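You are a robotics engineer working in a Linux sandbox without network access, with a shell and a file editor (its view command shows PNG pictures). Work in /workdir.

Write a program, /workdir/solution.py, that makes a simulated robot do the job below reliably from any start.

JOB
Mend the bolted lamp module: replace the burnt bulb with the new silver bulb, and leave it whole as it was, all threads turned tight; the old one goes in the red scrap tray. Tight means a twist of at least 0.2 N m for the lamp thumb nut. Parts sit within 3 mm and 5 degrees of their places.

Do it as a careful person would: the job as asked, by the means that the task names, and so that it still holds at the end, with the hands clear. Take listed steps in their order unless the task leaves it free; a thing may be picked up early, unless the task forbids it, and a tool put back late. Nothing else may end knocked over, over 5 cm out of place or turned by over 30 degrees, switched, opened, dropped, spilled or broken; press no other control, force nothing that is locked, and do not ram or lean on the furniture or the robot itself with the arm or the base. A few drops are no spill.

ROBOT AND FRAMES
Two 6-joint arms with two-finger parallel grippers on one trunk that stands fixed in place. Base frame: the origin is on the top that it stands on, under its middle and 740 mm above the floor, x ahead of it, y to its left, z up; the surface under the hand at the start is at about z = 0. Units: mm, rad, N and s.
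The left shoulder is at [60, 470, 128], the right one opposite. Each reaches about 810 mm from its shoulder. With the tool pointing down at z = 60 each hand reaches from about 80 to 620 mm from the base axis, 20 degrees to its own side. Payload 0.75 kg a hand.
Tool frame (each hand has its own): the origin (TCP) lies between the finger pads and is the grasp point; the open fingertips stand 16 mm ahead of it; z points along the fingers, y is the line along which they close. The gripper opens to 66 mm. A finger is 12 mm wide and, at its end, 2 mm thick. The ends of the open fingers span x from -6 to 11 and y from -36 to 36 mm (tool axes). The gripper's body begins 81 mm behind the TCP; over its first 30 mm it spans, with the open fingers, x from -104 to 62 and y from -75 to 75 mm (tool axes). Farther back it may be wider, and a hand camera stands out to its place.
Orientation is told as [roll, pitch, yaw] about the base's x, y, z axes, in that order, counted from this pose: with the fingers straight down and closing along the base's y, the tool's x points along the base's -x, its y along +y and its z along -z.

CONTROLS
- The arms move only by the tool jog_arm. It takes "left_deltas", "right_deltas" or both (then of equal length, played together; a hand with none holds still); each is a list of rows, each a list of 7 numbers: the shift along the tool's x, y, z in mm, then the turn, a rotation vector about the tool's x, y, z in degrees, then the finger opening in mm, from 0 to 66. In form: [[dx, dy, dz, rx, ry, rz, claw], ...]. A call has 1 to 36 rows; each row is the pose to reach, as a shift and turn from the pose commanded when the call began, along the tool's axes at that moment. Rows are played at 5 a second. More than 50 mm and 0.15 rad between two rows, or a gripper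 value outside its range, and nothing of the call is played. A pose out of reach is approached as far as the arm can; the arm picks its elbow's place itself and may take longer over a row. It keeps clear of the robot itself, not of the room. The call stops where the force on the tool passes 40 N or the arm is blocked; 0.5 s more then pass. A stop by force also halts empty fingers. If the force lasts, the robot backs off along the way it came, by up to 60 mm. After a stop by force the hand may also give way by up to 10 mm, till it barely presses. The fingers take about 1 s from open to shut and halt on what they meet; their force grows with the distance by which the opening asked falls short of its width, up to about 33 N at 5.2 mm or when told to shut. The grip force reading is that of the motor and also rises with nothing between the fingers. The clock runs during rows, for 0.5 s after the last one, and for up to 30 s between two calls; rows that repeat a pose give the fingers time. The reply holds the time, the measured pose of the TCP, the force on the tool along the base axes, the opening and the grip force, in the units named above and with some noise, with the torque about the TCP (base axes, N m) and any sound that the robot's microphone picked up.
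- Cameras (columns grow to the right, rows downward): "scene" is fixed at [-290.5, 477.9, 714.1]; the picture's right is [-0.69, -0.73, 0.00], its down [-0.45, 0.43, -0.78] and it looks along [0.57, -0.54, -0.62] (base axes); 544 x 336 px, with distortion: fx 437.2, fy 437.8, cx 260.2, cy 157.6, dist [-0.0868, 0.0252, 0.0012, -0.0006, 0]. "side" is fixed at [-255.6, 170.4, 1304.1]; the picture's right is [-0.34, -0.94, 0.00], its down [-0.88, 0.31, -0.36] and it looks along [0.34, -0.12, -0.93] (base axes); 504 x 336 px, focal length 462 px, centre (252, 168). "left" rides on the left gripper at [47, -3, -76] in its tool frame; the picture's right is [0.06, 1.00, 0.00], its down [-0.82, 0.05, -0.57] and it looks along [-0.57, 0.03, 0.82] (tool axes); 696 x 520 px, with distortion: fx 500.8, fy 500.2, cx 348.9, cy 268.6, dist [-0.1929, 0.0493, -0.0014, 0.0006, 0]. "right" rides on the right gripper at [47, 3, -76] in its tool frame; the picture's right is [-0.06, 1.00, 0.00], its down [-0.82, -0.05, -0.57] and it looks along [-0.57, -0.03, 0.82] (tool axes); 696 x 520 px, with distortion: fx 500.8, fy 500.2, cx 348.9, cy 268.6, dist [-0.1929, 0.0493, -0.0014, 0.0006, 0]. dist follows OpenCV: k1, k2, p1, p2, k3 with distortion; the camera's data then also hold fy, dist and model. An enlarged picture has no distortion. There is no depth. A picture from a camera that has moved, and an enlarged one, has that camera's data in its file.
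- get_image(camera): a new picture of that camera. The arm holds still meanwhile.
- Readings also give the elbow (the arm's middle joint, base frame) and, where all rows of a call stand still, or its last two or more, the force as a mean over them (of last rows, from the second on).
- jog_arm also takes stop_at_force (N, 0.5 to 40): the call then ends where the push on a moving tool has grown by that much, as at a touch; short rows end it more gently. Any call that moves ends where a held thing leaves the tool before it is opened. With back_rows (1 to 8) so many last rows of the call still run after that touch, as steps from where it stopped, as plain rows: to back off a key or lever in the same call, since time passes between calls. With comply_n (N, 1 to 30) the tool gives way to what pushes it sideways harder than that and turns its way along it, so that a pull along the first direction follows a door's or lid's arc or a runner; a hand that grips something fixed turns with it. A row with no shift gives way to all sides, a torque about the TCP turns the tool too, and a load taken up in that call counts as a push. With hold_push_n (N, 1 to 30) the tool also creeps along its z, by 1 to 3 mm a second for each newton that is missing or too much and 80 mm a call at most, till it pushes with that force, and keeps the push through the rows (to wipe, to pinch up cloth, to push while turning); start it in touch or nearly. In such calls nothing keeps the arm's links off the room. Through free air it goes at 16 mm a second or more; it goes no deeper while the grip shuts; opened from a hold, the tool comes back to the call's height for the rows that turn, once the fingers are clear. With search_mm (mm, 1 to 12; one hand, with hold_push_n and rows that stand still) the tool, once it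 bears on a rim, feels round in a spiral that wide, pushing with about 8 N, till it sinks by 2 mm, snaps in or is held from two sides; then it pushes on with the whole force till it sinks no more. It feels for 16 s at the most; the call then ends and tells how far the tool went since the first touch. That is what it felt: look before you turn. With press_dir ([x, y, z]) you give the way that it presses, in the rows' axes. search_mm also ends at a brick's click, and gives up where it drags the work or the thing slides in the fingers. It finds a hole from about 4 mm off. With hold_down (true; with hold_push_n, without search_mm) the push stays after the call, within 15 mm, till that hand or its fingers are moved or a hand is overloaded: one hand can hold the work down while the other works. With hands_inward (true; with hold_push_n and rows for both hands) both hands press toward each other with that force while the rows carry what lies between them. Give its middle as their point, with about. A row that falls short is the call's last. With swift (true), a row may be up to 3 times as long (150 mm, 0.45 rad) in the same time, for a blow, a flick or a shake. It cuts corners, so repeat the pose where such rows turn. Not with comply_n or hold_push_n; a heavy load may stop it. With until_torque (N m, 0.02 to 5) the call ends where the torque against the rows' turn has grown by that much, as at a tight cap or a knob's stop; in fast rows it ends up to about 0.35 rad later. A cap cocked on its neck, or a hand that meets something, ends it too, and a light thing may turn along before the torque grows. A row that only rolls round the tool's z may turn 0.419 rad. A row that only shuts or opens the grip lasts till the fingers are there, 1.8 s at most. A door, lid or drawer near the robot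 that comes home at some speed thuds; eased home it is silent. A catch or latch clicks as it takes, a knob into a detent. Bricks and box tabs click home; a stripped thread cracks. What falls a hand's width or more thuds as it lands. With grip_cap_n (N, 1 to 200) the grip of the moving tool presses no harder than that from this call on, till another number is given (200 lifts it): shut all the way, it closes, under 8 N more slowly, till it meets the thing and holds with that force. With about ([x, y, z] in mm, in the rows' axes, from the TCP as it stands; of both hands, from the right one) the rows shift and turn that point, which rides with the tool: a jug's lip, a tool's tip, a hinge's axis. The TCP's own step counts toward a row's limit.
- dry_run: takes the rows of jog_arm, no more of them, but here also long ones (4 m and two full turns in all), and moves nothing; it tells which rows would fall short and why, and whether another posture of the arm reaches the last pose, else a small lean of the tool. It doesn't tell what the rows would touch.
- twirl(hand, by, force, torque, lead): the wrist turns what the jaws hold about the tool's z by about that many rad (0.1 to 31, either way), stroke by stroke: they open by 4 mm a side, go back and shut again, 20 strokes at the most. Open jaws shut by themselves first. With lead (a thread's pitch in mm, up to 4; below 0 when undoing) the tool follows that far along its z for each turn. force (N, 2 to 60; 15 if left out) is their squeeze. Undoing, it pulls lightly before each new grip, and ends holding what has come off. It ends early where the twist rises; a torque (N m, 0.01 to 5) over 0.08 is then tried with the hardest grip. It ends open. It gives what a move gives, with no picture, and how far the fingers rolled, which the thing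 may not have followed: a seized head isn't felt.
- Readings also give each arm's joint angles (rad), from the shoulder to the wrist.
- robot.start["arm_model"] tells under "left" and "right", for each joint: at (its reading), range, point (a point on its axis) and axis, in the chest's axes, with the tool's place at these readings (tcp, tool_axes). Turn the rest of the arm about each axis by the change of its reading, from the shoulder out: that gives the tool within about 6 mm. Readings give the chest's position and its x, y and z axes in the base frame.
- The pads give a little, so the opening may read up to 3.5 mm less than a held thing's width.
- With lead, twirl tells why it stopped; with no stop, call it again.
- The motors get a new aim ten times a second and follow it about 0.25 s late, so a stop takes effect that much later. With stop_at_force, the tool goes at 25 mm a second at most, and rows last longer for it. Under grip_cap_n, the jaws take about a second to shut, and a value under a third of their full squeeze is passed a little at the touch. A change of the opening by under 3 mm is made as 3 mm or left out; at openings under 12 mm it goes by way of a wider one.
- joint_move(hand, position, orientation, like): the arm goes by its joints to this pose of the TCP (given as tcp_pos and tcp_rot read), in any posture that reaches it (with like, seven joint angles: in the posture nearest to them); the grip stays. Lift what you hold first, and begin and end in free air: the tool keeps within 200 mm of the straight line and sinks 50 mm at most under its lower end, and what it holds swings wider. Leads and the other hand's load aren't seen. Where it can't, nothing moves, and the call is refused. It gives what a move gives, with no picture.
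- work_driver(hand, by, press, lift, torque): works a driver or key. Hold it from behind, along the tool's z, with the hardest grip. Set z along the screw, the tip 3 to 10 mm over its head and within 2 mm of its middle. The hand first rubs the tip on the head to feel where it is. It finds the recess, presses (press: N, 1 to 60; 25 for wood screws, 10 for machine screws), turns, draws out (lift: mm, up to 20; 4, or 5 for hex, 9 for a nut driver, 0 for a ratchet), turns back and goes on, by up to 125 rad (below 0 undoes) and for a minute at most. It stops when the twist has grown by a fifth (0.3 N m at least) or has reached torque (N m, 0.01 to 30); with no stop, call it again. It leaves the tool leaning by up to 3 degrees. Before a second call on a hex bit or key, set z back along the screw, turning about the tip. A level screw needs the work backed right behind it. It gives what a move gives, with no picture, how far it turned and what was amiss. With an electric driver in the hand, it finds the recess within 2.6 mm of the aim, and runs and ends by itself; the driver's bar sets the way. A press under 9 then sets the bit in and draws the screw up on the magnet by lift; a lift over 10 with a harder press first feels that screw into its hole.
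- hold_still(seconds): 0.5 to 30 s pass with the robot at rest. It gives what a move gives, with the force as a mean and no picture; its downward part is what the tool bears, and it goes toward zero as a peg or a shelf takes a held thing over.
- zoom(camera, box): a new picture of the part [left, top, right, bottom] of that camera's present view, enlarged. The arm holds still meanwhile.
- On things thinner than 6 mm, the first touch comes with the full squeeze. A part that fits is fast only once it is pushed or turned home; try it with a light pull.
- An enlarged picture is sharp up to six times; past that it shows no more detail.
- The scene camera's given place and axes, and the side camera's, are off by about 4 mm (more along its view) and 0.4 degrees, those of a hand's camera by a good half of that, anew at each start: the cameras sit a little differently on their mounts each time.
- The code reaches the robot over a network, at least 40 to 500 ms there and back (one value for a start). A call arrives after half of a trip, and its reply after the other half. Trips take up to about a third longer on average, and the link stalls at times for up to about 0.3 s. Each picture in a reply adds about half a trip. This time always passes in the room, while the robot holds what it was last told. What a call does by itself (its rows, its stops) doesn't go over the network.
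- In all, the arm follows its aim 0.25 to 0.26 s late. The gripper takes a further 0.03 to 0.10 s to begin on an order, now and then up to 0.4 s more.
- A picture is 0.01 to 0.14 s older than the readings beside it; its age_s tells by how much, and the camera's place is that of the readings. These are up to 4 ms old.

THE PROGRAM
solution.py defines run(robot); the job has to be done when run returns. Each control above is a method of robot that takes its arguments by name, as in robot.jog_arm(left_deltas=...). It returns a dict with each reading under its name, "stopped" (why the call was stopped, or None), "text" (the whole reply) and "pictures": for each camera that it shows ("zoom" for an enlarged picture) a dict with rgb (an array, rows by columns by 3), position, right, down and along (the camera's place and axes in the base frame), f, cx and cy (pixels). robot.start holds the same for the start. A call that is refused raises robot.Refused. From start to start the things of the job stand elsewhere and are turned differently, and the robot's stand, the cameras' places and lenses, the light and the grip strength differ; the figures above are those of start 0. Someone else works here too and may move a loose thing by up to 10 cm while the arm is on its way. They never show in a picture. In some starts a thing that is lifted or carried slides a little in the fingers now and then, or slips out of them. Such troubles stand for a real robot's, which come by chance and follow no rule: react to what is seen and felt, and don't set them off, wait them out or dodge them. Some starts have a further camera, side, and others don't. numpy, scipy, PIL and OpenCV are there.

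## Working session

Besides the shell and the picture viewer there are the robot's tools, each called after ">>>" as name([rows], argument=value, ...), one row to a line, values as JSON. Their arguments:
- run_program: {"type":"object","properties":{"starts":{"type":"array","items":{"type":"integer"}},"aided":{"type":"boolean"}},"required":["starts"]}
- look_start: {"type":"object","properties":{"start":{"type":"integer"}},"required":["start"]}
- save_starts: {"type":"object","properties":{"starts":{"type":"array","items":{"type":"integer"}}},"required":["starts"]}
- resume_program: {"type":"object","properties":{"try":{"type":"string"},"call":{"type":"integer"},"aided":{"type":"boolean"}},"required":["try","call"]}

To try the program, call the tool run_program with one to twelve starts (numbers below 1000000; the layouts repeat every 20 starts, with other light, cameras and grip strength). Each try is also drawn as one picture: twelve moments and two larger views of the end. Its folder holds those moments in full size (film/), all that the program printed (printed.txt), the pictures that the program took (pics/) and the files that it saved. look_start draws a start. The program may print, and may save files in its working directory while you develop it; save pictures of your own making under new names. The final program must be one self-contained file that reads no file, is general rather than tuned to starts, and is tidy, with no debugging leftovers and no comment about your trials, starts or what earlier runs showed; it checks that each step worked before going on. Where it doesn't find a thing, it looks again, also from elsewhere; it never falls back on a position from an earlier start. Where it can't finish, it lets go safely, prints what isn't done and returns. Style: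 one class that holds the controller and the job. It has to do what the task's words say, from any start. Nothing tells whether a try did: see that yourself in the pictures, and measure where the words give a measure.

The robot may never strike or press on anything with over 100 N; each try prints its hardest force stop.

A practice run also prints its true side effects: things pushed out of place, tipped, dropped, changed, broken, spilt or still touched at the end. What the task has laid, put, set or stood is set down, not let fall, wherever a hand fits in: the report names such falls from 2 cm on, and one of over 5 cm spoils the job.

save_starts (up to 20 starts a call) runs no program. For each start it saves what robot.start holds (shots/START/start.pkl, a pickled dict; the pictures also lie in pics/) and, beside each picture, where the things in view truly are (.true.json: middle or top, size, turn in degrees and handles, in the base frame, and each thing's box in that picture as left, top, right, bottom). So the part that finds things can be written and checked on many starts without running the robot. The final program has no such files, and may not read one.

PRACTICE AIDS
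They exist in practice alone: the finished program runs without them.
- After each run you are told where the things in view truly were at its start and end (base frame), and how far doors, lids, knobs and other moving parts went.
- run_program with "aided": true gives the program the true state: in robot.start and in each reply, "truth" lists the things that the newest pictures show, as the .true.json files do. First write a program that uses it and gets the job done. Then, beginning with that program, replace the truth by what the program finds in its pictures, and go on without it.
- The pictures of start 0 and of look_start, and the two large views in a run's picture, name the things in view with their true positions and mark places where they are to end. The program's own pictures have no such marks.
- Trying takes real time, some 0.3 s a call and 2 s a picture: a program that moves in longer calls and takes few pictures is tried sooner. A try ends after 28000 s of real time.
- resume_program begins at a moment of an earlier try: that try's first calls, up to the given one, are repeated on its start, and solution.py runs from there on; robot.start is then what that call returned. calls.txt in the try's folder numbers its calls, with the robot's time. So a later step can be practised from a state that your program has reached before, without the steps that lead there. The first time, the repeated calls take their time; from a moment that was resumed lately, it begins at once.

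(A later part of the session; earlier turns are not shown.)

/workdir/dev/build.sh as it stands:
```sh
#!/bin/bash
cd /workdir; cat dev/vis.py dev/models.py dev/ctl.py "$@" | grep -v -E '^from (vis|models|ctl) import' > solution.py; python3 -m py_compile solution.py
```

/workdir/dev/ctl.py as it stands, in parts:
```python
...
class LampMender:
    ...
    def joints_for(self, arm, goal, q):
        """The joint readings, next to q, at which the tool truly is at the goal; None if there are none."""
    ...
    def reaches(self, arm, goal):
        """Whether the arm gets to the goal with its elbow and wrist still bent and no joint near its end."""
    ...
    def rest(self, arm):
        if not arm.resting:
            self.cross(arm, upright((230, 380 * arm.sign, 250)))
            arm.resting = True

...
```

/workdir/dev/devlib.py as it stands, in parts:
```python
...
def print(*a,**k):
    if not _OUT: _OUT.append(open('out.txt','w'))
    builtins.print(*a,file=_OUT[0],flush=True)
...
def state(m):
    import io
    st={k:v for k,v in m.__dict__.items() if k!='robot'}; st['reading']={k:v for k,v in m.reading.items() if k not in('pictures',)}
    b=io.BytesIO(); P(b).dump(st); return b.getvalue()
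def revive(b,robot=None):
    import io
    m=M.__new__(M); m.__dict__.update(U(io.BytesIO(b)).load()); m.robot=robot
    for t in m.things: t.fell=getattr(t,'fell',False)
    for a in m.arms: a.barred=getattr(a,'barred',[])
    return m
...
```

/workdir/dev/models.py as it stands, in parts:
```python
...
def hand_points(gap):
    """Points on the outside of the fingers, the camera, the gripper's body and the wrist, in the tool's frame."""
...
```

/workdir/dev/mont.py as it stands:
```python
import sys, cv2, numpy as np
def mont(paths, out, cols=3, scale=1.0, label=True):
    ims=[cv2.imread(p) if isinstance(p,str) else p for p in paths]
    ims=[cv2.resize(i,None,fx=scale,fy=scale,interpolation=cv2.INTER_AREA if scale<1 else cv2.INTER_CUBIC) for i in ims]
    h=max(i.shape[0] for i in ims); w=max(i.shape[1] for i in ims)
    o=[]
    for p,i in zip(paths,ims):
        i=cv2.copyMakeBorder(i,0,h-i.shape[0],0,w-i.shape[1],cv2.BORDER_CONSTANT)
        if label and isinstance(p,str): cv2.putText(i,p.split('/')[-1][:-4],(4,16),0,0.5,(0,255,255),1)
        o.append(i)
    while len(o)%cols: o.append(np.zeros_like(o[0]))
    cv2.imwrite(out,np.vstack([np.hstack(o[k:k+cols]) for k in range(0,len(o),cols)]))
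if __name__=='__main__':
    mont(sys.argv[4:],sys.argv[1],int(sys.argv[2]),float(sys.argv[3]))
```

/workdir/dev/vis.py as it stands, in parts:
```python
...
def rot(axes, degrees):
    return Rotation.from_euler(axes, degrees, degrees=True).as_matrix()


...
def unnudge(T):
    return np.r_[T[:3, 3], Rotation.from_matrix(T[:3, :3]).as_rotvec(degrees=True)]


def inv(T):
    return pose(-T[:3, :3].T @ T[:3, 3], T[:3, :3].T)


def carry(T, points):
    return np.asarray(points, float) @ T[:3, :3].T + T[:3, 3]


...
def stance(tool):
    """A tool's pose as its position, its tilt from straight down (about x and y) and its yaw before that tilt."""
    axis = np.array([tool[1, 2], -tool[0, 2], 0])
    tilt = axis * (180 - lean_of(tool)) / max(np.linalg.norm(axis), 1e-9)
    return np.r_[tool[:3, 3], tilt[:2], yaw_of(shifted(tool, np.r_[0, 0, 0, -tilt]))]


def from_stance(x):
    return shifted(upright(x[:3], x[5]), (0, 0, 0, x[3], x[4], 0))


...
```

```bash
cd /workdir && ls runs/036_start605 && grep -v '^ *$' runs/036_start605/out.txt 2>/dev/null | cut -c1-190 | tail -n 120
```

```text
calls.txt
ck_104.pkl
ck_110.pkl
ck_129.pkl
ck_131.pkl
ck_134.pkl
ck_150.pkl
ck_154.pkl
ck_158.pkl
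ck_162.pkl
ck_180.pkl
ck_186.pkl
ck_203.pkl
ck_26.pkl
ck_280.pkl
ck_291.pkl
ck_295.pkl
ck_310.pkl
ck_322.pkl
ck_336.pkl
ck_354.pkl
ck_358.pkl
ck_360.pkl
ck_366.pkl
ck_385.pkl
ck_398.pkl
ck_404.pkl
ck_424.pkl
ck_437.pkl
ck_443.pkl
ck_459.pkl
ck_472.pkl
ck_478.pkl
ck_496.pkl
ck_500.pkl
ck_517.pkl
ck_525.pkl
ck_541.pkl
ck_548.pkl
ck_569.pkl
ck_571.pkl
ck_584.pkl
ck_608.pkl
ck_634.pkl
ck_643.pkl
ck_661.pkl
ck_669.pkl
ck_687.pkl
ck_689.pkl
ck_693.pkl
ck_706.pkl
ck_713.pkl
ck_720.pkl
ck_735.pkl
ck_742.pkl
film
film.png
jl.pkl
log.pkl
out.txt
pics
printed.txt
solution.py
 reach right thumb nut [ 93.64 -46.86  14.75   6.44  44.36  -7.82] pitch 135
  [189] module 0.59/92 [ 0.25  0.44  0.06  0.09 -0.02 -0.07]
  [189] locate thumb nut True 0.69/193 [-0.53  0.69  0.27 -0.3   0.61  0.02] mine [ 87.4 -45.4  11.4] yaw 0 lean 179.6 true [83.0, -59.0, 11.0] -78.0 180
  [190] module 0.00/0 no
  [190] locate thumb nut True 0.64/171 [-0.23 -0.06  0.04 -0.24 -0.06  0.  ] mine [ 87.2 -45.5  11.4] yaw 0 lean 179.6 true [83.0, -59.0, 11.0] -78.0 180
  touch [-0.95  2.22  3.    0.51  0.21 -0.04] [-0.4, -0.4, -3.5]
  [191] hold 0.61/154 wide 0.61/153 [-0.24  0.05 -0.37  0.19  0.17  0.19] mine [ 88.6 -47.1 107.1] yaw -0 lean 179.3 true [84.0, -60.0, 107.0] -76.0 179
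  [191] module 0.00/0 no
  free_place 1.3s [144.   -48.    12.7   10.72  90.21 -23.51]
  [192] hold 0.38/154 wide 0.38/155 [-0.65 -0.14  0.93 -0.11 -0.06 -0.11] mine [154.2 -52.7 110.3] yaw -22 lean 90.2 true [149.0, -64.0, 110.0] -110.0 90
  [192] module 0.00/0 no
 set_down [144.  -48.   12.7] lean 90 [149.05 -49.88  18.57 -16.82 -41.76 -21.56]
   !! call 705 right hand out of reach, approached as far as the arm can: row 8 (row 8: the arm would meet the robot's body; short by 13.0 mm and 0.0 rad)
  touch [ 1.79  1.15 11.85  1.91 -0.06 -0.17] [-0.5, 3.1, -2.3]
   !! SETBACK the arm cannot get there
== checkpoint install thumb nut call 706 t 1840.0
  free_place 1.8s [132.   -36.    22.    21.74 178.68  -0.  ]
  [193] hold 0.61/154 wide 0.61/153 [ 0.65  0.15 -0.91  0.13  0.03  0.13] mine [132.  -38.  100.2] yaw -14 lean 177.8 true [128.0, -50.0, 100.0] -89.0 178
  [193] module 0.48/336 [ 0.39  0.2   0.01  0.08  0.04 -0.11]
 set_down [132. -36.  22.] lean 180 [137.27 -38.15  15.51  16.93  41.64 -21.71]
  [194] hold 0.61/153 wide 0.61/154 [-0.02  0.01 -0.    0.07 -0.09  0.07] mine [131.5 -36.3  17.1] yaw -14 lean 178.7 true [127.0, -48.0, 17.0] -89.0 178
  [194] module 0.64/101 [ 0.08 -0.16  0.03  0.03  0.05 -0.01]
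  touch [ 1.09 -0.58 -1.35  0.06 -0.12 -0.23] [0.4, -0.8, 2.0]
   !! SETBACK the thumb nut is not where it should be
== checkpoint RECOVER thumb nut call 713 t 1858.9
  [195] module 0.47/612 [ 0.05 -0.1   0.29  0.07  0.06 -0.1 ]
  [195] sightings 0.5s [[130.0, -36.0, 9.0]] [131. -36.  21.] lean 179; TRUE 
  [196] module 0.50/932 [ 0.05 -0.08  0.24 -0.04 -0.15 -0.1 ]
  [196] sightings 1.8s [[130.0, -35.0, 9.0], [153.0, 49.0, 31.0]] [131. -37.  17.] lean 180; [132. -40.  -5.] lean 18; TRUE 
  [196] confirm 9.2 0.65/154 [131. -36.  21.] lean 179
  [196] confirm 9.0 0.64/153 [131. -36.  21.] lean 179
  [196] confirm 9.1 0.65/154 [131. -36.  21.] lean 179
  [196] confirm 9.2 0.67/192 [131. -37.  17.] lean 180
  [197] module 0.62/979 [0.43 0.01 0.07 0.03 0.38 0.1 ]
  [197] sightings 1.1s [[131.0, -34.0, 8.0], [160.0, 111.0, 90.0]] [130. -37.  18.] lean 179; [129. -40.   2.] lean 36; TRUE 
  [197] confirm 9.5 0.65/153 [131. -36.  21.] lean 179
  [197] confirm 9.4 0.65/154 [131. -36.  21.] lean 179
  [197] confirm 9.5 0.69/186 [130. -37.  19.] lean 179
  [197] confirm 10.2 0.66/190 [131. -37.  18.] lean 180
  [197] confirm 10.3 0.67/192 [131. -37.  18.] lean 180
  [197] confirm 10.2 0.69/186 [130. -37.  18.] lean 179
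  [197] confirm 4.8 0.60/115 [131. -37.  -1.] lean 27
== checkpoint install thumb nut call 720 t 1883.0
  plan 0.7s right
 reach right thumb nut [136.68 -38.17  14.71  12.73  43.55 -16.43] pitch 135
  [198] module 0.52/371 [ 0.15  0.12 -0.35  0.05  0.02 -0.06]
  [198] locate thumb nut True 0.69/193 [-0.2   1.23  0.15  0.23 -0.36 -0.  ] 
  [199] module 0.63/86 [ 0.01  0.22 -0.12  0.01  0.01  0.01]
  [199] locate thumb nut True 0.61/164 [-0.39  0.28 -0.27 -0.42  0.34  0.  ] 
  touch [1.07 0.73 1.72 0.37 0.12 0.02] [-4.2, -7.3, -4.1]
  [200] hold 0.61/145 wide 0.62/144 [ 0.    0.01 -0.4   0.28  0.34  0.27] mine [129.8 -36.1 108.6] yaw -13 lean 179.3 true [125.0, -48.0, 108.0] -88.0 179
  [200] module 0.53/228 [ 0.15  0.12  0.02  0.05 -0.02 -0.01]
  free_place 1.5s [144.   -48.    22.    13.68 179.48  -0.  ]
  [201] hold 0.60/145 wide 0.60/145 [-0.02  0.02  0.02  0.15 -0.03  0.14] mine [143.3 -48.  109.1] yaw -9 lean 179.6 true [139.0, -60.0, 109.0] -83.0 179
  [201] module 0.51/270 [ 0.03 -0.05  0.07  0.01  0.06 -0.08]
 set_down [144. -48.  22.] lean 180 [148.43 -48.86  15.16   9.29  43.44 -11.22]
  [202] hold 0.59/146 wide 0.58/145 [-0.02  0.01  0.02  0.08 -0.06  0.08] mine [142.  -47.4  21.9] yaw -9 lean 179.6 true [138.0, -59.0, 22.0] -83.0 179
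  [202] module 0.64/95 [ 0.18  0.49  0.37  0.08  0.05 -0.03]
  touch [ 1.01 -0.51 -1.83 -0.1  -0.08  0.12] [-1.2, -0.9, -0.4]
   !! SETBACK the thumb nut is not where it should be
== checkpoint RECOVER thumb nut call 735 t 1925.8
  [203] module 0.54/562 [0.01 0.53 0.06 0.12 0.01 0.09]
  [203] sightings 1.2s [[143.0, -48.0, 8.0], [150.0, 46.0, 30.0]] TRUE  [138.0, -60.0, 11.0] -83.0 180
  [204] module 0.52/728 [ 0.08 -0.08 -0.05 -0.06 -0.09 -0.1 ]
  [204] sightings 1.1s [[142.0, -48.0, 9.0], [155.0, 48.0, 32.0]] [143. -49.  18.] lean 179; [143. -46.  13.] lean 162; TRUE  [138.0, -60.0, 11.0] -83.0 180
  [204] confirm 8.7 0.63/152 [143. -48.  21.] lean 179
  [204] confirm 8.6 0.61/151 [143. -48.  21.] lean 179
  [204] confirm 8.6 0.62/153 [143. -48.  21.] lean 179
  [205] module 0.63/1152 [ 0.41 -0.03  0.35  0.03  0.36  0.11]
  [205] sightings 1.1s [[143.0, -47.0, 9.0], [163.0, 109.0, 92.0]] [142. -50.  18.] lean 179; [142. -50.  -0.] lean 27; TRUE  [138.0, -60.0, 11.0] -83.0 180
  [205] confirm 9.0 0.62/151 [143. -48.  21.] lean 179
  [205] confirm 8.9 0.62/153 [143. -48.  21.] lean 179
  [205] confirm 10.0 0.65/193 [143. -49.  18.] lean 179
  [205] confirm 5.3 0.55/113 [144. -52.  -6.] lean 19
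  [205] confirm 10.0 0.65/190 [143. -49.  18.] lean 179
  [205] confirm 10.0 0.67/187 [142. -50.  19.] lean 179
  [205] confirm 10.0 0.68/186 [142. -50.  19.] lean 179
== checkpoint install thumb nut call 742 t 1950.1
  plan 0.6s right
 reach right thumb nut [148.76 -49.95  14.73   8.    44.79 -10.53] pitch 135
  [206] module 0.55/310 [ 0.16  0.09 -0.5   0.02  0.07 -0.05]
  [206] locate thumb nut True 0.69/191 [-0.22  1.06  0.12  0.3  -0.3   0.  ] mine [143.  -47.8  11.3] yaw 120 lean 179.7 true [138.0, -60.0, 11.0] -83.0 180
  [207] module 0.74/76 [ 0.03 -0.04  0.05  0.    0.02 -0.02]
  [207] locate thumb nut True 0.62/171 [ 0.1   0.12  0.12 -0.25  0.15  0.  ] mine [143.1 -47.8  11.4] yaw 120 lean 179.6 true [138.0, -60.0, 11.0] -83.0 180
  touch [ 0.26 -0.38  1.69  0.42 -0.06  0.24] [-2.3, -5.4, -3.1]
  [208] hold 0.59/150 wide 0.60/149 [-0.49  0.03 -0.53  0.21  0.16  0.2 ] mine [143.6 -47.3 108.4] yaw 120 lean 179.2 true [139.0, -59.0, 108.0] -79.0 179
  [208] module 0.51/252 [ 0.04  0.08  0.03  0.01  0.05 -0.1 ]
Traceback (most recent call last):
  File "solution.py", line 1842, in run
    try: f(robot)
         ~^^^^^^^
  File "solution.py", line 1881, in run
    all_steps(LampMender(robot),0,14)
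    ~~~~~~~~~^^^^^^^^^^^^^^^^^^^^^^^^
  File "solution.py", line 1856, in all_steps
    m.step_number=k; m.see_through(st[k][1],st[k][2])
                     ~~~~~~~~~~~~~^^^^^^^^^^^^^^^^^^^
  File "solution.py", line 1705, in see_through
    return step(part)
  File "solution.py", line 1765, in g
    r=f(self,*a,**k)
  File "solution.py", line 1668, in install
    arm, seat = self.fetch(part)
                ~~~~~~~~~~^^^^^^
  File "solution.py", line 1478, in fetch
    self.park(arm)
    ~~~~~~~~~^^^^^
  File "solution.py", line 1459, in park
    place = self.free_place(arm)
  File "solution.py", line 1766, in g
    if after: after(self,r,s,*a,**k)
              ~~~~~^^^^^^^^^^^^^^^^^
  File "solution.py", line 1828, in <lambda>
    wrap('free_place',lambda m,r,s,*a: print(f'  free_place {_time.process_time()-s:.1f}s',unnudge(r)),lambda *a:_time.process_time())
                                                                                           ~~~~~~~^^^
  File "solution.py", line 42, in unnudge
    return np.r_[T[:3, 3], Rotation.from_matrix(T[:3, :3]).as_rotvec(degrees=True)]
                 ~^^^^^^^
TypeError: 'NoneType' object is not subscriptable
MEM 336 MB cpu 357
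```

```bash
cd /workdir && cat dev/devlib.py
```

```text
import pickle, time as _time
np.set_printoptions(precision=2, suppress=True, linewidth=200)
M=LampMender
import builtins,traceback
_OUT=[]
def print(*a,**k):
    if not _OUT: _OUT.append(open('out.txt','w'))
    builtins.print(*a,file=_OUT[0],flush=True)
LOG=[]
def wrap(name,after=None,before=None):
    f=getattr(M,name)
    def g(self,*a,**k):
        s=before(self,*a,**k) if before else None
        r=f(self,*a,**k)
        if after: after(self,r,s,*a,**k)
        return r
    setattr(M,name,g)
def true_of(m,part):
    key={'thumb nut':'thumb nut','new bulb':'new silver','scrap tray':'scrap tray'}.get(part.name,part.name)
    ts=[t for t in getattr(m,'truth',[]) if key in t['name'] and 'centre' in t]
    if not ts: return ''
    P=part.pose if all(a.held is not part for a in m.arms) else [m.tool(a)@a.hold for a in m.arms if a.held is part][0]
    c=carry(P,(0,0,(part.height-2*(part.body is BULB))/2)); t=min(ts,key=lambda t:np.linalg.norm(t['centre']-c))
    return f"mine {c.round(1)} yaw {yaw_of(P):.0f} lean {lean_of(P):.1f} true {t['centre']} {t['yaw']} {t['tilt']}"
def _call(m,r,s,name,**k):
    m.ncalls=getattr(m,'ncalls',0)+1
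    if name=='get_image':
        m.truth=r.get('truth',[]); m.npic=getattr(m,'npic',-1)+1
        arm=[a for a in m.arms if a.side==k['camera']]
        if arm:
            a=arm[0]; p=r['pictures'][k['camera']]
            LOG.append(0)
            with open('log.pkl','ab') as f: pickle.dump(dict(call=m.ncalls,pic={q:v for q,v in p.items() if q in('f','fy','cx','cy','dist')},jpg=cv2.imencode('.png',p['rgb'])[1],side=a.side,state=state(m),truth=m.truth),f)
    if r.get('stopped'): print(f'   !! call {m.ncalls} stopped:',r['stopped'])
    for l in r.get('text','').split('\n'):
        if 'out of reach' in l or 'sound' in l or 'microphone' in l or 'heard' in l: print(f'   !! call {m.ncalls}',l)
BODIES=dict(NUT=NUT,SHIELD=SHIELD,SLEEVE=SLEEVE,CLAMP=CLAMP,BULB=BULB,TRAY=TRAY,BASE=BASE,POST=POST,HAND=HAND,ARM_BASE=ARM_BASE)
class P(pickle.Pickler):
    def persistent_id(self,o):
        for k,v in BODIES.items():
            if o is v: return k
class U(pickle.Unpickler):
    def persistent_load(self,k): return BODIES[k]
def state(m):
    import io
    st={k:v for k,v in m.__dict__.items() if k!='robot'}; st['reading']={k:v for k,v in m.reading.items() if k not in('pictures',)}
    b=io.BytesIO(); P(b).dump(st); return b.getvalue()
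def revive(b,robot=None):
    import io
    m=M.__new__(M); m.__dict__.update(U(io.BytesIO(b)).load()); m.robot=robot
    for t in m.things: t.fell=getattr(t,'fell',False)
    for a in m.arms: a.barred=getattr(a,'barred',[])
    return m
def ck(m,name):
    open(f'ck_{m.ncalls}.pkl','wb').write(state(m)); print('== checkpoint',name,'call',m.ncalls,'t',m.reading['time'])
def resume(robot,run,call): return revive(open(f'/workdir/runs/{run}/ck_{call}.pkl','rb').read(),robot)
def save_log():
    import resource; pickle.dump(JL,open('jl.pkl','wb')); print('MEM',resource.getrusage(0).ru_maxrss//1024,'MB cpu',round(_time.process_time()))
wrap('call',_call)
LAST=[]
_search=search
def search(*a,**k):
    r=_search(*a,**k); LAST.append(r); del LAST[:-4]; return r
fm=lambda r: f'{r.score:.2f}/{r.count}'
wrap('see_module',lambda m,r,s,arm,p: print(f'  [{len(LOG)-1}] module {fm(LAST[-1])}',difference(s,m.tool(arm)) if r else 'no'),lambda m,arm,p:m.tool(arm))
wrap('see_hold',lambda m,r,s,arm,p: print(f'  [{len(LOG)-1}] hold {fm(LAST[-2])} wide {fm(LAST[-1])}',difference(s,arm.hold),true_of(m,arm.held)),lambda m,arm,p:arm.hold)
wrap('locate',lambda m,r,s,p,part,*a,**k: print(f'  [{len(LOG)-1}] locate {part.name} {bool(r)} {fm(LAST[-1])}',difference(s,part.pose),true_of(m,part)),lambda m,p,part,*a,**k:part.pose)
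wrap('spot',lambda m,r,s,arm,p,bodies,reach,*a: print(f'  [{len(LOG)-1}] spot r{reach} {r[0]:.2f}',None if r[1] is None else unnudge(r[1]),f'{_time.process_time()-s:.1f}s'),lambda *a:_time.process_time())
wrap('settle',lambda m,r,s,arm,goal,*a: print(f'  settle {m.ncalls-s}',difference(m.tool(arm),goal)) if a and a[0]<1 else None,lambda m,*a:m.ncalls)
wrap('glide',lambda m,r,s,arm,*g,**k: print('  touch',difference(m.tool(arm),g[-1]),m.reading[arm.side+'_contact_force']) if k.get('touching') else None)
for _n in ('put_aside','scrap','install','screw_down','make_tight'):
    wrap(_n,None,lambda m,part,_n=_n: ck(m,_n+' '+part.name))
wrap('reach_round',None,lambda m,arm,part,hold: print(' reach',arm.side,part.name,stance(footing(part)@inv(hold)),'pitch',round(180-lean_of(hold))))
wrap('set_down',None,lambda m,arm,place: print(' set_down',place[:3,3],'lean',round(lean_of(place)),stance(place@inv(arm.hold))))
wrap('insert',None,lambda m,arm,seat: ck(m,'insert'))
wrap('plan',lambda m,r,s,*a: print(f'  plan {_time.process_time()-s:.1f}s',r and r[0].side),lambda *a:_time.process_time())
wrap('free_place',lambda m,r,s,*a: print(f'  free_place {_time.process_time()-s:.1f}s',unnudge(r)),lambda *a:_time.process_time())
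wrap('sightings',lambda m,r,s,*a: print(f'  [{len(LOG)-1}] sightings {_time.process_time()-s:.1f}s',np.round(a[2][:2]).tolist(),*[f'{T[:3,3].round()} lean {lean_of(T):.0f};' for T in r[:2]],'TRUE',true_of(m,a[1]).split('true')[-1]),lambda *a:_time.process_time())
wrap('confirm',lambda m,r,s,*a: r[0]>4 and print(f'  [{len(LOG)-1}] confirm {r[0]:.1f} {fm(LAST[-1])}',r[1][:3,3].round(),f'lean {lean_of(r[1]):.0f}'))
Setback.__init__=lambda self,text:(print('   !! SETBACK',text),Exception.__init__(self,text))[1]
wrap('twist',lambda m,r,s,arm: print(f'  twist {r} yaw {yaw_of(m.tool(arm)):.1f} lag {yaw_of(m.forward(arm,arm.q)[0])-yaw_of(arm.aim):.2f}',m.tool(arm)[:3,3],arm.gap,m.reading[arm.side+'_grasp_force']))
wrap('hunt',None,lambda m,part: ck(m,'RECOVER '+part.name))
wrap('shove',None,lambda m,part: print(' reach SHOVE',part.name,part.pose[:3,3]))
JL=[]
def _gl_after(m,r,s,arm,*g,**k):
    q=m.joints_for(arm,g[-1],arm.q)
    if q is not None: JL.append(dict(side=arm.side,q0=s,want=q,got=arm.q.copy(),k=k,n=len(g),call=m.ncalls))
wrap('glide',_gl_after,lambda m,arm,*g,**k:arm.q.copy())
def guarded(f):
    def run(robot):
        try: f(robot)
        except Exception as e:
            print(traceback.format_exc()); builtins.print('EXC',type(e).__name__,str(e)[:100])
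        finally: save_log()
    return run
def go_on(robot,cases,last=None):
    import glob
    t=robot.start['time']
    run,call=min(cases,key=lambda c:abs(resume(robot,*c).reading['time']-t))
    m=resume(robot,run,call); print('resumed',run,call)
    all_steps(m,m.step_number,last and m.step_number+last)
def all_steps(m,k0=0,last=None):
    st=m.steps()
    for k in range(k0,last or len(st)):
        m.step_number=k; m.see_through(st[k][1],st[k][2])
    for arm in m.arms: m.withdraw(arm)
    print('DONE',m.reading['time'],m.ncalls)
```

```bash
cd /workdir && grep -E '==|!!|reach|set_down|free_place' runs/036_start605/out.txt | cut -c1-170 | sed -n 1,135p
```

```text
== checkpoint put_aside thumb nut call 26 t 77.1
 reach left thumb nut [160.36 152.91  92.7    0.    -0.   -15.  ] pitch 0
  free_place 0.2s [ 120.  276.    0.   -0.   -0. -105.]
   !! call 102 heard: thud
   !! CHAOS drop thumb nut [115.49 295.36 100.95]
   !! SETBACK the thumb nut is not where it should be
== checkpoint RECOVER thumb nut call 104 t 247.1
== checkpoint put_aside thumb nut call 110 t 261.8
 reach left thumb nut [167.1  270.61  18.23 -15.67 -37.19 -23.  ] pitch 140
  free_place 0.5s [ 264.    348.     22.   -179.63  -11.57    0.  ]
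 set_down [264. 348.  22.] lean 180 [262.42 355.74  18.59 -39.02  -7.67 -78.73]
   !! call 126 left hand out of reach, approached as far as the arm can: row 5 (row 5: the arm would meet the robot's body; short by 5.0 mm and 0.0 rad)
   !! call 128 left hand out of reach, approached as far as the arm can: row 3 (row 3: the arm would meet the robot's body; short by 14.0 mm and 0.0 rad)
   !! SETBACK the arm cannot get there
== checkpoint put_aside thumb nut call 129 t 308.4
 reach left thumb nut [264.11 355.1   18.1  -54.61  -1.43 -88.96] pitch 125
   !! call 130 left hand out of reach, approached as far as the arm can: row 13 (row 13: the arm would meet the robot's body; short by 15.0 mm and 0.0 rad)
   !! SETBACK the arm cannot get there
== checkpoint put_aside thumb nut call 131 t 314.6
 reach left thumb nut [ 265.81  354.91   18.11  -53.02   12.8  -103.9 ] pitch 125
   !! call 134 stopped: stopped in row 8 (left hand): the force on the tool passed its limit at 52 N (the readings are from after the stop); the commanded pose is now the
   !! SETBACK the arm was stopped on its way
== checkpoint put_aside thumb nut call 134 t 321.7
 reach left thumb nut [ 266.7   356.35   17.59  -48.34   25.17 -117.87] pitch 125
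  free_place 0.6s [252.   360.    12.68 -28.55 -91.09  58.11]
 set_down [252.   360.    12.68] lean 90 [247.12 358.19  22.08 -11.89  32.45  20.08]
   !! SETBACK the thumb nut is not where it should be
== checkpoint RECOVER thumb nut call 150 t 360.6
== checkpoint put_aside thumb nut call 154 t 369.4
 reach left thumb nut [229.72 347.59  17.83  18.77 -51.8   19.92] pitch 35
   !! call 157 left hand out of reach, approached as far as the arm can: row 3 (row 3: the arm would meet the robot's body; short by 4.0 mm and 0.0 rad)
   !! SETBACK the arm cannot get there
== checkpoint put_aside thumb nut call 158 t 381.7
 reach left thumb nut [233.31 349.5   19.55  12.19 -32.66  20.46] pitch 55
   !! call 161 left hand out of reach, approached as far as the arm can: row 8 (row 8: the arm would meet the robot's body; short by 6.0 mm and 0.0 rad)
   !! SETBACK the arm cannot get there
== checkpoint put_aside thumb nut call 162 t 390.9
 reach left thumb nut [235.2  349.85  20.77   5.55 -15.03  20.28] pitch 75
  free_place 0.5s [252.   360.    12.7  -70.   -77.94 -90.73]
 set_down [252.  360.   12.7] lean 90 [ 255.75  378.     19.84  -15.21    3.21 -101.86]
   !! SETBACK the thumb nut is not where it should be
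== checkpoint RECOVER thumb nut call 180 t 432.2
== checkpoint put_aside thumb nut call 186 t 452.8
 reach left thumb nut [ 256.9   382.53   17.34  -53.55   11.55 -102.17] pitch 35
  free_place 0.3s [132. 324.   0.   0.   0.  90.]
 set_down [132. 324.   0.] lean 0 [136.89 322.78  23.28   8.62  33.42 -14.53]
== checkpoint put_aside thumb nut call 203 t 496.1
 reach left thumb nut [157.9   68.94  92.7    0.    -0.   -15.  ] pitch 0
  free_place 0.2s [ 120.  -24.    0.   -0.   -0. -105.]
 set_down [120. -24.   0.] lean 0 [121.1  -24.22  27.8    0.06   0.38 -13.93]
== checkpoint put_aside heat shield call 280 t 661.2
 reach left heat shield [159.13 110.93  83.     0.    -0.   -91.68] pitch 0
  free_place 0.3s [228. 360.   0.   0.   0.  90.]
   !! call 289 heard: thud
   !! CHAOS drop heat shield [229.16 353.98  98.25]
   !! SETBACK the heat shield is not where it should be
== checkpoint RECOVER heat shield call 291 t 687.8
== checkpoint put_aside heat shield call 295 t 715.6
 reach left heat shield [221.16 335.97  22.62   0.    -0.   -16.19] pitch 0
  free_place 0.4s [228. 360.   0.   0.   0.  90.]
 set_down [228. 360.   0.] lean 0 [228.14 384.79  21.22  -0.1    0.35  -0.14]
== checkpoint put_aside spacer sleeve call 310 t 762.8
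 reach left spacer sleeve [160.36 152.91  65.     0.    -0.    -0.  ] pitch 0
  free_place 0.3s [252. 144.   0.   0.   0. -75.]
   !! CHAOS drop spacer sleeve [233.8  144.69 103.01]
   !! SETBACK the spacer sleeve is not where it should be
== checkpoint RECOVER spacer sleeve call 322 t 787.9
== checkpoint put_aside spacer sleeve call 336 t 841.9
 reach left spacer sleeve [236.86 120.58  21.04  -5.5   -7.27 -37.12] pitch 95
  free_place 1.2s [  96.    288.      7.49   65.6   100.84 -119.27]
 set_down [ 96.   288.     7.49] lean 90 [ 92.06 279.75  18.99   5.72  -2.74  64.44]
   !! SETBACK the spacer sleeve is not where it should be
== checkpoint RECOVER spacer sleeve call 354 t 887.9
== checkpoint put_aside spacer sleeve call 358 t 899.2
 reach left spacer sleeve [  80.52  259.7    13.72   38.22  -18.46 -115.78] pitch 50
   !! SETBACK the spacer sleeve is not where it should be
== checkpoint RECOVER spacer sleeve call 360 t 906.4
== checkpoint put_aside spacer sleeve call 366 t 926.7
 reach left spacer sleeve [134.1  235.15  18.37  24.35 -27.76  41.26] pitch 50
  free_place 0.7s [252.   144.     1.04   6.98  -4.32  44.93]
 set_down [252.   144.     1.04] lean 8 [253.1  150.79  35.   -40.95   6.73  81.07]
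== checkpoint put_aside spacer sleeve call 385 t 975.1
 reach left spacer sleeve [157.9   68.94  65.     0.    -0.    -0.  ] pitch 0
  free_place 0.2s [168. -12.   0.   0.   0. -15.]
   !! call 396 heard: thud
   !! CHAOS drop spacer sleeve [172.59 -32.93 104.97]
   !! SETBACK the spacer sleeve is not where it should be
== checkpoint RECOVER spacer sleeve call 398 t 1004.6
== checkpoint put_aside spacer sleeve call 404 t 1023.4
 reach right spacer sleeve [141.89 -50.38  18.71  36.05   4.06  96.43] pitch 130
  free_place 0.3s [ 192.  -48.    0.   -0.   -0. -135.]
 set_down [192. -48.   0.] lean 0 [200.1  -56.14  29.28  35.22  34.38 -44.37]
== checkpoint put_aside bulb clamp call 424 t 1079.3
 reach left bulb clamp [159.13 110.93  50.     0.    -0.   -91.68] pitch 0
  free_place 0.5s [348. 420.   0.   0.   0.  90.]
   !! CHAOS drop bulb clamp [303.75 335.52  96.92]
   !! SETBACK the bulb clamp is not where it should be
== checkpoint RECOVER bulb clamp call 437 t 1113.4
== checkpoint put_aside bulb clamp call 443 t 1187.2
 reach left bulb clamp [281.88 312.34  29.13  -0.01   0.13 -46.76] pitch 10
  free_place 0.4s [360. 420.   0.   0.   0.  90.]
 set_down [360. 420.   0.] lean 0 [357.71 420.07  20.1   -0.67  -9.65  -0.25]
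== checkpoint scrap burnt bulb call 459 t 1253.7
 reach right burnt bulb [157.57 109.37  78.69  11.31 -11.31  45.  ] pitch 16
   !! call 470 heard: thud
   !! CHAOS drop burnt bulb [158.83 -81.37 109.15]
   !! SETBACK the burnt bulb is not where it should be
== checkpoint RECOVER burnt bulb call 472 t 1285.0
== checkpoint scrap burnt bulb call 478 t 1309.0
 reach right burnt bulb [169.33   3.51  19.03 -12.9   -2.53 101.1 ] pitch 95
  free_place 0.4s [ 204.   -336.     10.33  -12.19  -21.96  -59.09]
 set_down [ 204.   -336.     10.33] lean 24 [ 198.08 -326.2    56.1    62.15   37.27  120.94]
   !! SETBACK the burnt bulb is not where it should be
== checkpoint RECOVER burnt bulb call 496 t 1357.9
== checkpoint scrap burnt bulb call 500 t 1372.3
 reach right burnt bulb [ 198.76 -326.1    55.      0.     -0.     15.  ] pitch 0
 set_down [ 170.88 -180.79    4.  ] lean 0 [ 171.23 -180.75   59.95    0.23    0.49   12.8 ]
== checkpoint install new bulb call 517 t 1409.5
 reach left new bulb [208.83 249.16  55.     0.    -0.   -15.  ] pitch 0
== checkpoint insert call 525 t 1427.2
== checkpoint install bulb clamp call 541 t 1456.7
 reach left bulb clamp [359.91 420.16  20.39  -0.03  -8.    -0.24] pitch 8
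== checkpoint insert call 548 t 1473.4
== checkpoint install spacer sleeve call 569 t 1514.9
 reach left spacer sleeve [189.05 -48.3   32.     0.    -0.   -15.  ] pitch 0
   !! SETBACK the spacer sleeve is not where it should be
== checkpoint RECOVER spacer sleeve call 571 t 1520.4
== checkpoint install spacer sleeve call 584 t 1572.2
 reach right spacer sleeve [214.06 -41.34  19.02  -9.15 -22.72 -21.95] pitch 70
  free_place 0.4s [192.   -48.     2.07 -11.12 -11.56 -14.9 ]
 set_down [192.   -48.     2.07] lean 16 [194.25 -50.81  32.55  41.25  33.   -51.91]
 reach right spacer sleeve [193.06 -48.28  32.     0.    -0.    15.  ] pitch 0
== checkpoint insert call 608 t 1628.6
== checkpoint install spacer sleeve call 634 t 1676.9
 reach left spacer sleeve [254.34 143.6   32.     0.    -0.    45.  ] pitch 0
```

```bash
cd /workdir && sed -n 1,135p dev/vis.py; grep -h "robot's body" runs/*/out.txt | cut -c1-200 | head -50
```

```text
"""Mend the bolted lamp module: take it apart, scrap the burnt bulb, and build it up again with the new one.

The arms' readings are some millimetres and degrees off, so every step goes by the hand cameras: the edges of the
known shapes are fitted to each picture. That tells where the things lie, how they sit in the fingers and, from the
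fixed module, where the hand truly is. A thing that slips or is moved is looked for and taken up again as it lies.
Units are mm and degrees; poses are 4 x 4 matrices in the base frame unless told otherwise.
"""
from contextlib import suppress
from functools import lru_cache
from itertools import product
from types import SimpleNamespace

import cv2
import numpy as np
from scipy.spatial import ConvexHull
from scipy.spatial.transform import Rotation

DOWN = np.diag([-1.0, 1.0, -1.0])       # the tool's axes with the fingers straight down


# ---------------------------------------------------------------- poses

def pose(position=(0, 0, 0), turn=None):
    """A 4 x 4 pose from a position and a rotation matrix."""
    out = np.eye(4)
    out[:3, 3] = position
    if turn is not None:
        out[:3, :3] = turn
    return out


def rot(axes, degrees):
    return Rotation.from_euler(axes, degrees, degrees=True).as_matrix()


def nudge(x):
    """The pose made of a shift x[:3] (mm) and a rotation vector x[3:] (degrees)."""
    return pose(x[:3], Rotation.from_rotvec(x[3:], degrees=True).as_matrix())


def unnudge(T):
    return np.r_[T[:3, 3], Rotation.from_matrix(T[:3, :3]).as_rotvec(degrees=True)]


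def inv(T):
    return pose(-T[:3, :3].T @ T[:3, 3], T[:3, :3].T)


def carry(T, points):
    return np.asarray(points, float) @ T[:3, :3].T + T[:3, 3]


def difference(a, b):
    """Shift and turn, in base axes, that lead from pose a to pose b."""
    return np.r_[b[:3, 3] - a[:3, 3], Rotation.from_matrix(b[:3, :3] @ a[:3, :3].T).as_rotvec(degrees=True)]


def shifted(T, x):
    """Pose T moved by a shift, and perhaps a turn about its own origin, in base axes."""
    turn = Rotation.from_rotvec(x[3:], degrees=True).as_matrix() if len(x) == 6 else np.eye(3)
    return pose(T[:3, 3] + x[:3], turn @ T[:3, :3])


def raised(T, height):
    return shifted(T, (0, 0, height))


def spun(T, degrees):
    """Pose T turned about its own z."""
    return T @ pose(turn=rot('z', degrees))


def upright(position, yaw=0.0, pitch=0.0):
    """The pose of a tool that points down."""
    return pose(position, rot('yz', (pitch, yaw)) @ DOWN)


def yaw_of(tool):
    return np.degrees(np.arctan2(-tool[0, 1], tool[1, 1]))


def lean_of(T):
    return np.degrees(np.arccos(np.clip(T[2, 2], -1, 1)))


def stands(T):
    return lean_of(T) < 8


def levelled(T, height=None):
    """Pose T without its lean, and perhaps at another height."""
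    return pose((T[0, 3], T[1, 3], T[2, 3] if height is None else height), rot('z', yaw_of(T)))


def stance(tool):
    """A tool's pose as its position, its tilt from straight down (about x and y) and its yaw before that tilt."""
    axis = np.array([tool[1, 2], -tool[0, 2], 0])
    tilt = axis * (180 - lean_of(tool)) / max(np.linalg.norm(axis), 1e-9)
    return np.r_[tool[:3, 3], tilt[:2], yaw_of(shifted(tool, np.r_[0, 0, 0, -tilt]))]


def from_stance(x):
    return shifted(upright(x[:3], x[5]), (0, 0, 0, x[3], x[4], 0))


# ---------------------------------------------------------------- shapes
# A shape holds sampled edges (point, tangent), lathed walls whose outline depends on the view
# (x, y, z, radius, slope), and convex solids (rows of outward normal and offset) that hide edges.

def shape(edges=(), walls=(), solids=()):
    return dict(edges=np.reshape(edges, (-1, 6)), walls=np.reshape(walls, (-1, 5)), solids=list(solids))


def join(*parts):
    return shape(np.vstack([p['edges'] for p in parts]), np.vstack([p['walls'] for p in parts]),
                 [s for p in parts for s in p['solids']])


def lines(corners, step=2.0, closed=True):
    corners = np.array(corners, float)
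    ends = np.roll(corners, -1, axis=0)
    edges = []
    for a, b in list(zip(corners, ends))[:None if closed else -1]:
        length = np.linalg.norm(b - a)
        count = max(1, round(length / step))
        edges += [np.r_[a + (b - a) * (k + 0.5) / count, (b - a) / length] for k in range(count)]
    return shape(edges)


def rectangle(xs, ys, z, step=2.0):
    return lines([(xs[0], ys[0], z), (xs[1], ys[0], z), (xs[1], ys[1], z), (xs[0], ys[1], z)], step)


def ring(radius, z, at=(0, 0), step=1.5):
    a = np.linspace(0, 2 * np.pi, max(8, round(2 * np.pi * radius / step)), endpoint=False)
   TEXT 382 ["left hand out of reach, approached as far as the arm can: row 5 (row 5: the arm would meet the robot's body; short by 17.0 mm and 0.017 rad)", "left joints allow a turn about the tool's 
   TEXT 384 ["left hand out of reach, approached as far as the arm can: row 3 (row 3: the arm would meet the robot's body; short by 8.0 mm and 0.0 rad)", "left joints allow a turn about the tool's z o
   TEXT 385 ["left hand out of reach, approached as far as the arm can: row 4 (row 4: the arm would meet the robot's body; short by 10.0 mm and 0.017 rad)", "left joints allow a turn about the tool's 
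   TEXT 386 ["left hand out of reach, approached as far as the arm can: row 4 (row 4: the arm would meet the robot's body; short by 9.0 mm and 0.0 rad)", "left joints allow a turn about the tool's z o
   TEXT 387 ["left hand out of reach, approached as far as the arm can: row 5 (row 5: the arm would meet the robot's body; short by 8.0 mm and 0.017 rad)", "left joints allow a turn about the tool's z
   !! call 382 left hand out of reach, approached as far as the arm can: row 5 (row 5: the arm would meet the robot's body; short by 18.0 mm and 0.017 rad)
   !! call 697 right hand out of reach, approached as far as the arm can: row 7 (row 7: the arm would meet the robot's body; short by 6.0 mm and 0.0 rad)
   !! call 698 right hand out of reach, approached as far as the arm can: row 1 (row 1: the arm would meet the robot's body; short by 7.0 mm and 0.017 rad)
   !! call 711 right hand out of reach, approached as far as the arm can: row 3 (row 3: the arm would meet the robot's body; short by 5.0 mm and 0.0 rad)
   !! call 208 right hand out of reach, approached as far as the arm can: row 7 (row 7: the arm would meet the robot's body; short by 14.0 mm and 0.035 rad)
   !! call 279 right hand out of reach, approached as far as the arm can: row 7 (row 7: the arm would meet the robot's body; short by 4.0 mm and 0.0 rad)
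   !! call 281 right hand out of reach, approached as far as the arm can: row 1 (row 1: the arm would meet the robot's body; short by 6.0 mm and 0.0 rad)
   !! call 283 right hand out of reach, approached as far as the arm can: row 3 (row 3: the arm would meet the robot's body; short by 10.0 mm and 0.0 rad)
   !! call 126 left hand out of reach, approached as far as the arm can: row 5 (row 5: the arm would meet the robot's body; short by 5.0 mm and 0.0 rad)
   !! call 128 left hand out of reach, approached as far as the arm can: row 3 (row 3: the arm would meet the robot's body; short by 14.0 mm and 0.0 rad)
   !! call 130 left hand out of reach, approached as far as the arm can: row 13 (row 13: the arm would meet the robot's body; short by 15.0 mm and 0.0 rad)
   !! call 157 left hand out of reach, approached as far as the arm can: row 3 (row 3: the arm would meet the robot's body; short by 4.0 mm and 0.0 rad)
   !! call 161 left hand out of reach, approached as far as the arm can: row 8 (row 8: the arm would meet the robot's body; short by 6.0 mm and 0.0 rad)
   !! call 705 right hand out of reach, approached as far as the arm can: row 8 (row 8: the arm would meet the robot's body; short by 13.0 mm and 0.0 rad)
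```

```bash
cd /workdir && cat > dev/t24.py <<'EOF'
from off import *
np.set_printoptions(precision=0,suppress=True)
m=revive(open('/workdir/runs/036_start605/ck_110.pkl','rb').read())
for a in m.arms: print(a.side,a.pivots,a.axes,a.limits,a.at,a.error,sep='\n')
cases=[(0,[262.42,355.74,18.59,-39.02,-7.67,-78.73]),(0,[264.11,355.1,18.1,-54.61,-1.43,-88.96]),(0,[265.81,354.91,18.11,-53.02,12.8,-103.9]),(0,[266.7,356.35,17.59,-48.34,25.17,-117.87]),(0,[229.72,347.59,17.83,18.77,-51.8,19.92]),(0,[233.31,349.5,19.55,12.19,-32.66,20.46]),(0,[235.2,349.85,20.77,5.55,-15.03,20.28]),(0,[256.9,382.53,17.34,-53.55,11.55,-102.17]),(1,[149.05,-49.88,18.57,-16.82,-41.76,-21.56])]
for k,s in cases:
    a=m.arms[k]; T=from_stance(np.array(s))
    q=m.joints_for(a,T,np.r_[60,10,80,0,90,60+a.sign*s[5]])
    print(np.array(s),q,'wrist',carry(T@inv(a.zero),a.pivots[4]), 'rear cam',carry(T,(-110,0,-110)))
EOF
cd dev && python3 t24.py; grep -A12 '^13[1-4] \|^12[5-9] ' ../runs/036_start605/calls.txt | cut -c1-200 | head -30
```

```text
left [[ 60. 470.  80.]
 [ 60. 470. 128.]
 [ 68. 469. 434.]
 [267. 452. 442.]
 [367. 443. 446.]
 [366. 443. 342.]] [[ 0.  0. -1.]
 [ 0.  1.  0.]
 [ 0.  1.  0.]
 [-1.  0. -0.]
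 [ 0.  1.  0.]
 [ 0. -0.  1.]] [[-175.  175.]
 [-104.   70.]
 [   2.  178.]
 [-175.  175.]
 [-105.  126.]
 [-175.  175.]] [  5. -10.  97.  -0.  93.   5.] [ 1. -1.  0.  2. -1.  1. 19. 15. -1.  0. -0. -0.  0.  0.  0.]
right [[  60. -470.   80.]
 [  60. -470.  128.]
 [ 162. -273.  339.]
 [ 247. -106.  409.]
 [ 290.  -23.  444.]
 [ 290.  -24.  339.]] [[ 0.  0.  1.]
 [-1.  0.  0.]
 [-1.  0.  0.]
 [ 0.  1.  0.]
 [-1.  0.  0.]
 [-0. -0. -1.]] [[-175.  175.]
 [-104.   70.]
 [   2.  178.]
 [-175.  175.]
 [-105.  126.]
 [-175.  175.]] [ 63.  35.  34.   0. 111.  63.] [ -2.  -0.   0.   1.  -2.   0. -12.  15.  -0.  -0.   0.  -0.  -0.  -0.   0.]
[262. 356.  19. -39.  -8. -79.] [  -0.   -9.  160.   66.   44. -136.] wrist [238. 481. 172.] rear cam [265. 342. 174.]
[264. 355.  18. -55.  -1. -89.] [ -12.    7.  156.   68.   61. -161.] wrist [260. 518. 134.] rear cam [263. 381. 171.]
[ 266.  355.   18.  -53.   13. -104.] [  -8.   11.  147.   56.   66. -159.] wrist [304. 513. 134.] rear cam [271. 380. 172.]
[ 267.  356.   18.  -48.   25. -118.] [  -5.   15.  140.   46.   71. -158.] wrist [342. 501. 134.] rear cam [278. 379. 171.]
[230. 348.  18.  19. -52.  20.] [ 90.   8. 154. -61.  64. 160.] wrist [ 76. 292. 132.] rear cam [204. 338. 171.]
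[233. 350.  20.  12. -33.  20.] [ 74.  -8. 155. -51.  50. 133.] wrist [126. 310. 183.] rear cam [259. 359. 173.]
[235. 350.  21.   6. -15.  20.] [ 55. -14. 152. -26.  42.  93.] wrist [184. 331. 213.] rear cam [306. 376. 157.]
[ 257.  383.   17.  -54.   12. -102.] [ -16.   11.  149.   51.   68. -161.] wrist [291. 542. 133.] rear cam [262. 408. 171.]
[149. -50.  19. -17. -42. -22.] [ 95.  35.  92. -41.  82. 132.] wrist [ 18.   3. 160.] rear cam [149. -49. 174.]
125 301.1 s get_image
126 303.5 s jog_arm
127 305.0 s jog_arm
128 306.4 s jog_arm
129 308.4 s jog_arm
130 312.1 s jog_arm
131 314.6 s jog_arm
132 318.4 s jog_arm
133 318.8 s get_image
134 321.7 s jog_arm
135 326.2 s jog_arm
136 326.7 s get_image
137 330.1 s jog_arm
138 330.5 s get_image
139 333.0 s jog_arm
140 334.8 s jog_arm
141 336.4 s jog_arm
142 340.3 s jog_arm
143 340.6 s get_image
144 349.3 s jog_arm
145 349.6 s get_image
146 353.0 s jog_arm
```

View /workdir/runs/036_start605/film.png

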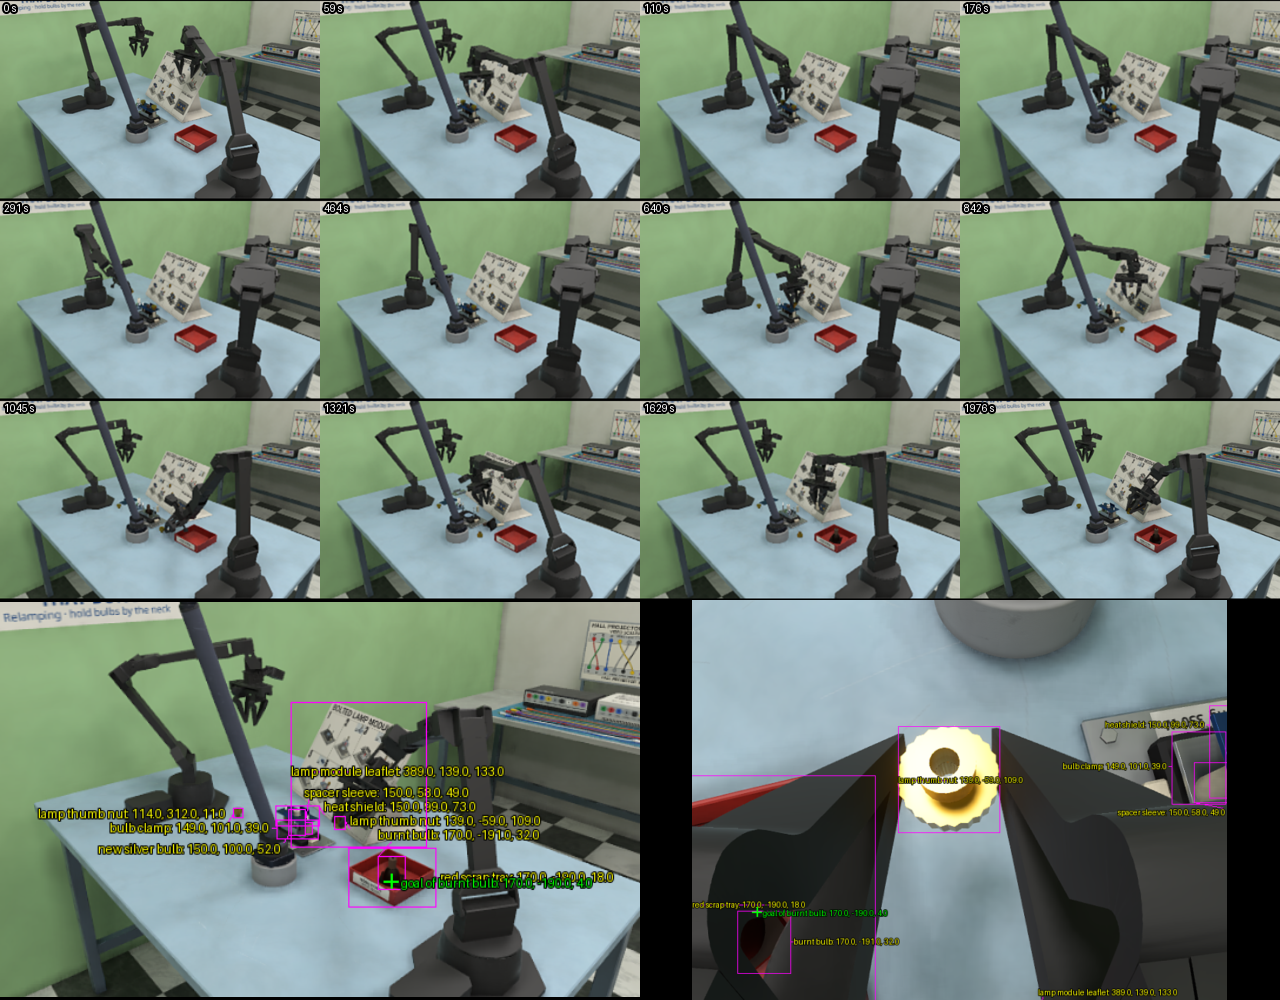

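```bash
cd /workdir && cat > dev/e25.py <<'EOF'
@guarded
def run(robot):
    m=LampMender(robot); rng=np.random.default_rng(1); out=[]
    for arm in m.arms: m.rest(arm)
    t0=_time.time()
    while len(out)<2400 and _time.time()-t0<1100:
        arm=m.arms[len(out)%2]
        if rng.random()<0.5: x,y=rng.uniform(60,340),rng.uniform(150,540)*arm.sign
        else: x,y=rng.uniform(60,260),rng.uniform(-160,200)*arm.sign
        tilt=rng.uniform(0,58)*rot('z',rng.uniform(0,360))[:2,0]
        s=np.r_[x,y,rng.choice([20,20,40,110]),tilt,rng.uniform(-125,125)]
        T=from_stance(s)
        if not m.reaches(arm,T) or carry(T,hand_points(40))[:,2].min()<0: continue
        a=stance(arm.aim); b=s.copy(); b[2]=250
        aims=[from_stance(a+(b-a)*u) for u in np.linspace(0,1,7)[1:]]+[from_stance(b+(s-b)*u) for u in (0.33,0.66,1)]
        rows=[[*map(float,unnudge(inv(arm.aim)@A)),40.0] for A in aims]
        try: r=robot.dry_run(**{arm.side+'_deltas':rows}); text=r['text']
        except robot.Refused as e: text='REFUSED '+str(e)
        out.append((arm.side,s,text))
        if len(out)<12: print(arm.side,s,text)
    pickle.dump((state(m),out),open('dry.pkl','wb'))
EOF
dev/build.sh dev/devlib.py dev/e25.py && echo ok
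```

```text
ok
```

>>> run_program(starts=[605])

```text
start 605: the program ran to its end; ended at 805 s after 2402 calls; force stops 0; side effects: none; picture: runs/037_start605/film.png
truly, at the start (base frame, mm): new silver bulb middle [196.0, 240.0, 28.0], turned 157.0 degrees; bulb clamp middle [150.0, 100.0, 39.0], turned -90.0 degrees; heat shield middle [150.0, 100.0, 72.0], turned -90.0 degrees; spacer sleeve middle [150.0, 58.0, 49.0], turned -90.0 degrees; lamp thumb nut middle [150.0, 142.0, 79.0], turned -90.0 degrees; lamp thumb nut middle [150.0, 58.0, 79.0], turned -90.0 degrees; burnt bulb middle [150.0, 100.0, 52.0], turned -90.0 degrees; red scrap tray top [170.0, -190.0, 4.0], turned -90.0 degrees; lamp module leaflet middle [389.0, 139.0, 133.0], turned -104.0 degrees; red scrap tray middle [170.0, -190.0, 18.0], turned -90.0 degrees
truly, at the end (base frame, mm): new silver bulb middle [196.0, 240.0, 28.0], turned 157.0 degrees; bulb clamp middle [150.0, 100.0, 39.0], turned -90.0 degrees; heat shield middle [150.0, 100.0, 72.0], turned -90.0 degrees; spacer sleeve middle [150.0, 58.0, 49.0], turned -90.0 degrees; lamp thumb nut middle [150.0, 142.0, 79.0], turned -90.0 degrees; lamp thumb nut middle [150.0, 58.0, 79.0], turned -90.0 degrees; burnt bulb middle [150.0, 100.0, 52.0], turned -90.0 degrees; red scrap tray top [170.0, -190.0, 4.0], turned -90.0 degrees; red scrap tray middle [170.0, -190.0, 18.0], turned -90.0 degrees; lamp module leaflet middle [389.0, 139.0, 133.0], turned -104.0 degrees
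```

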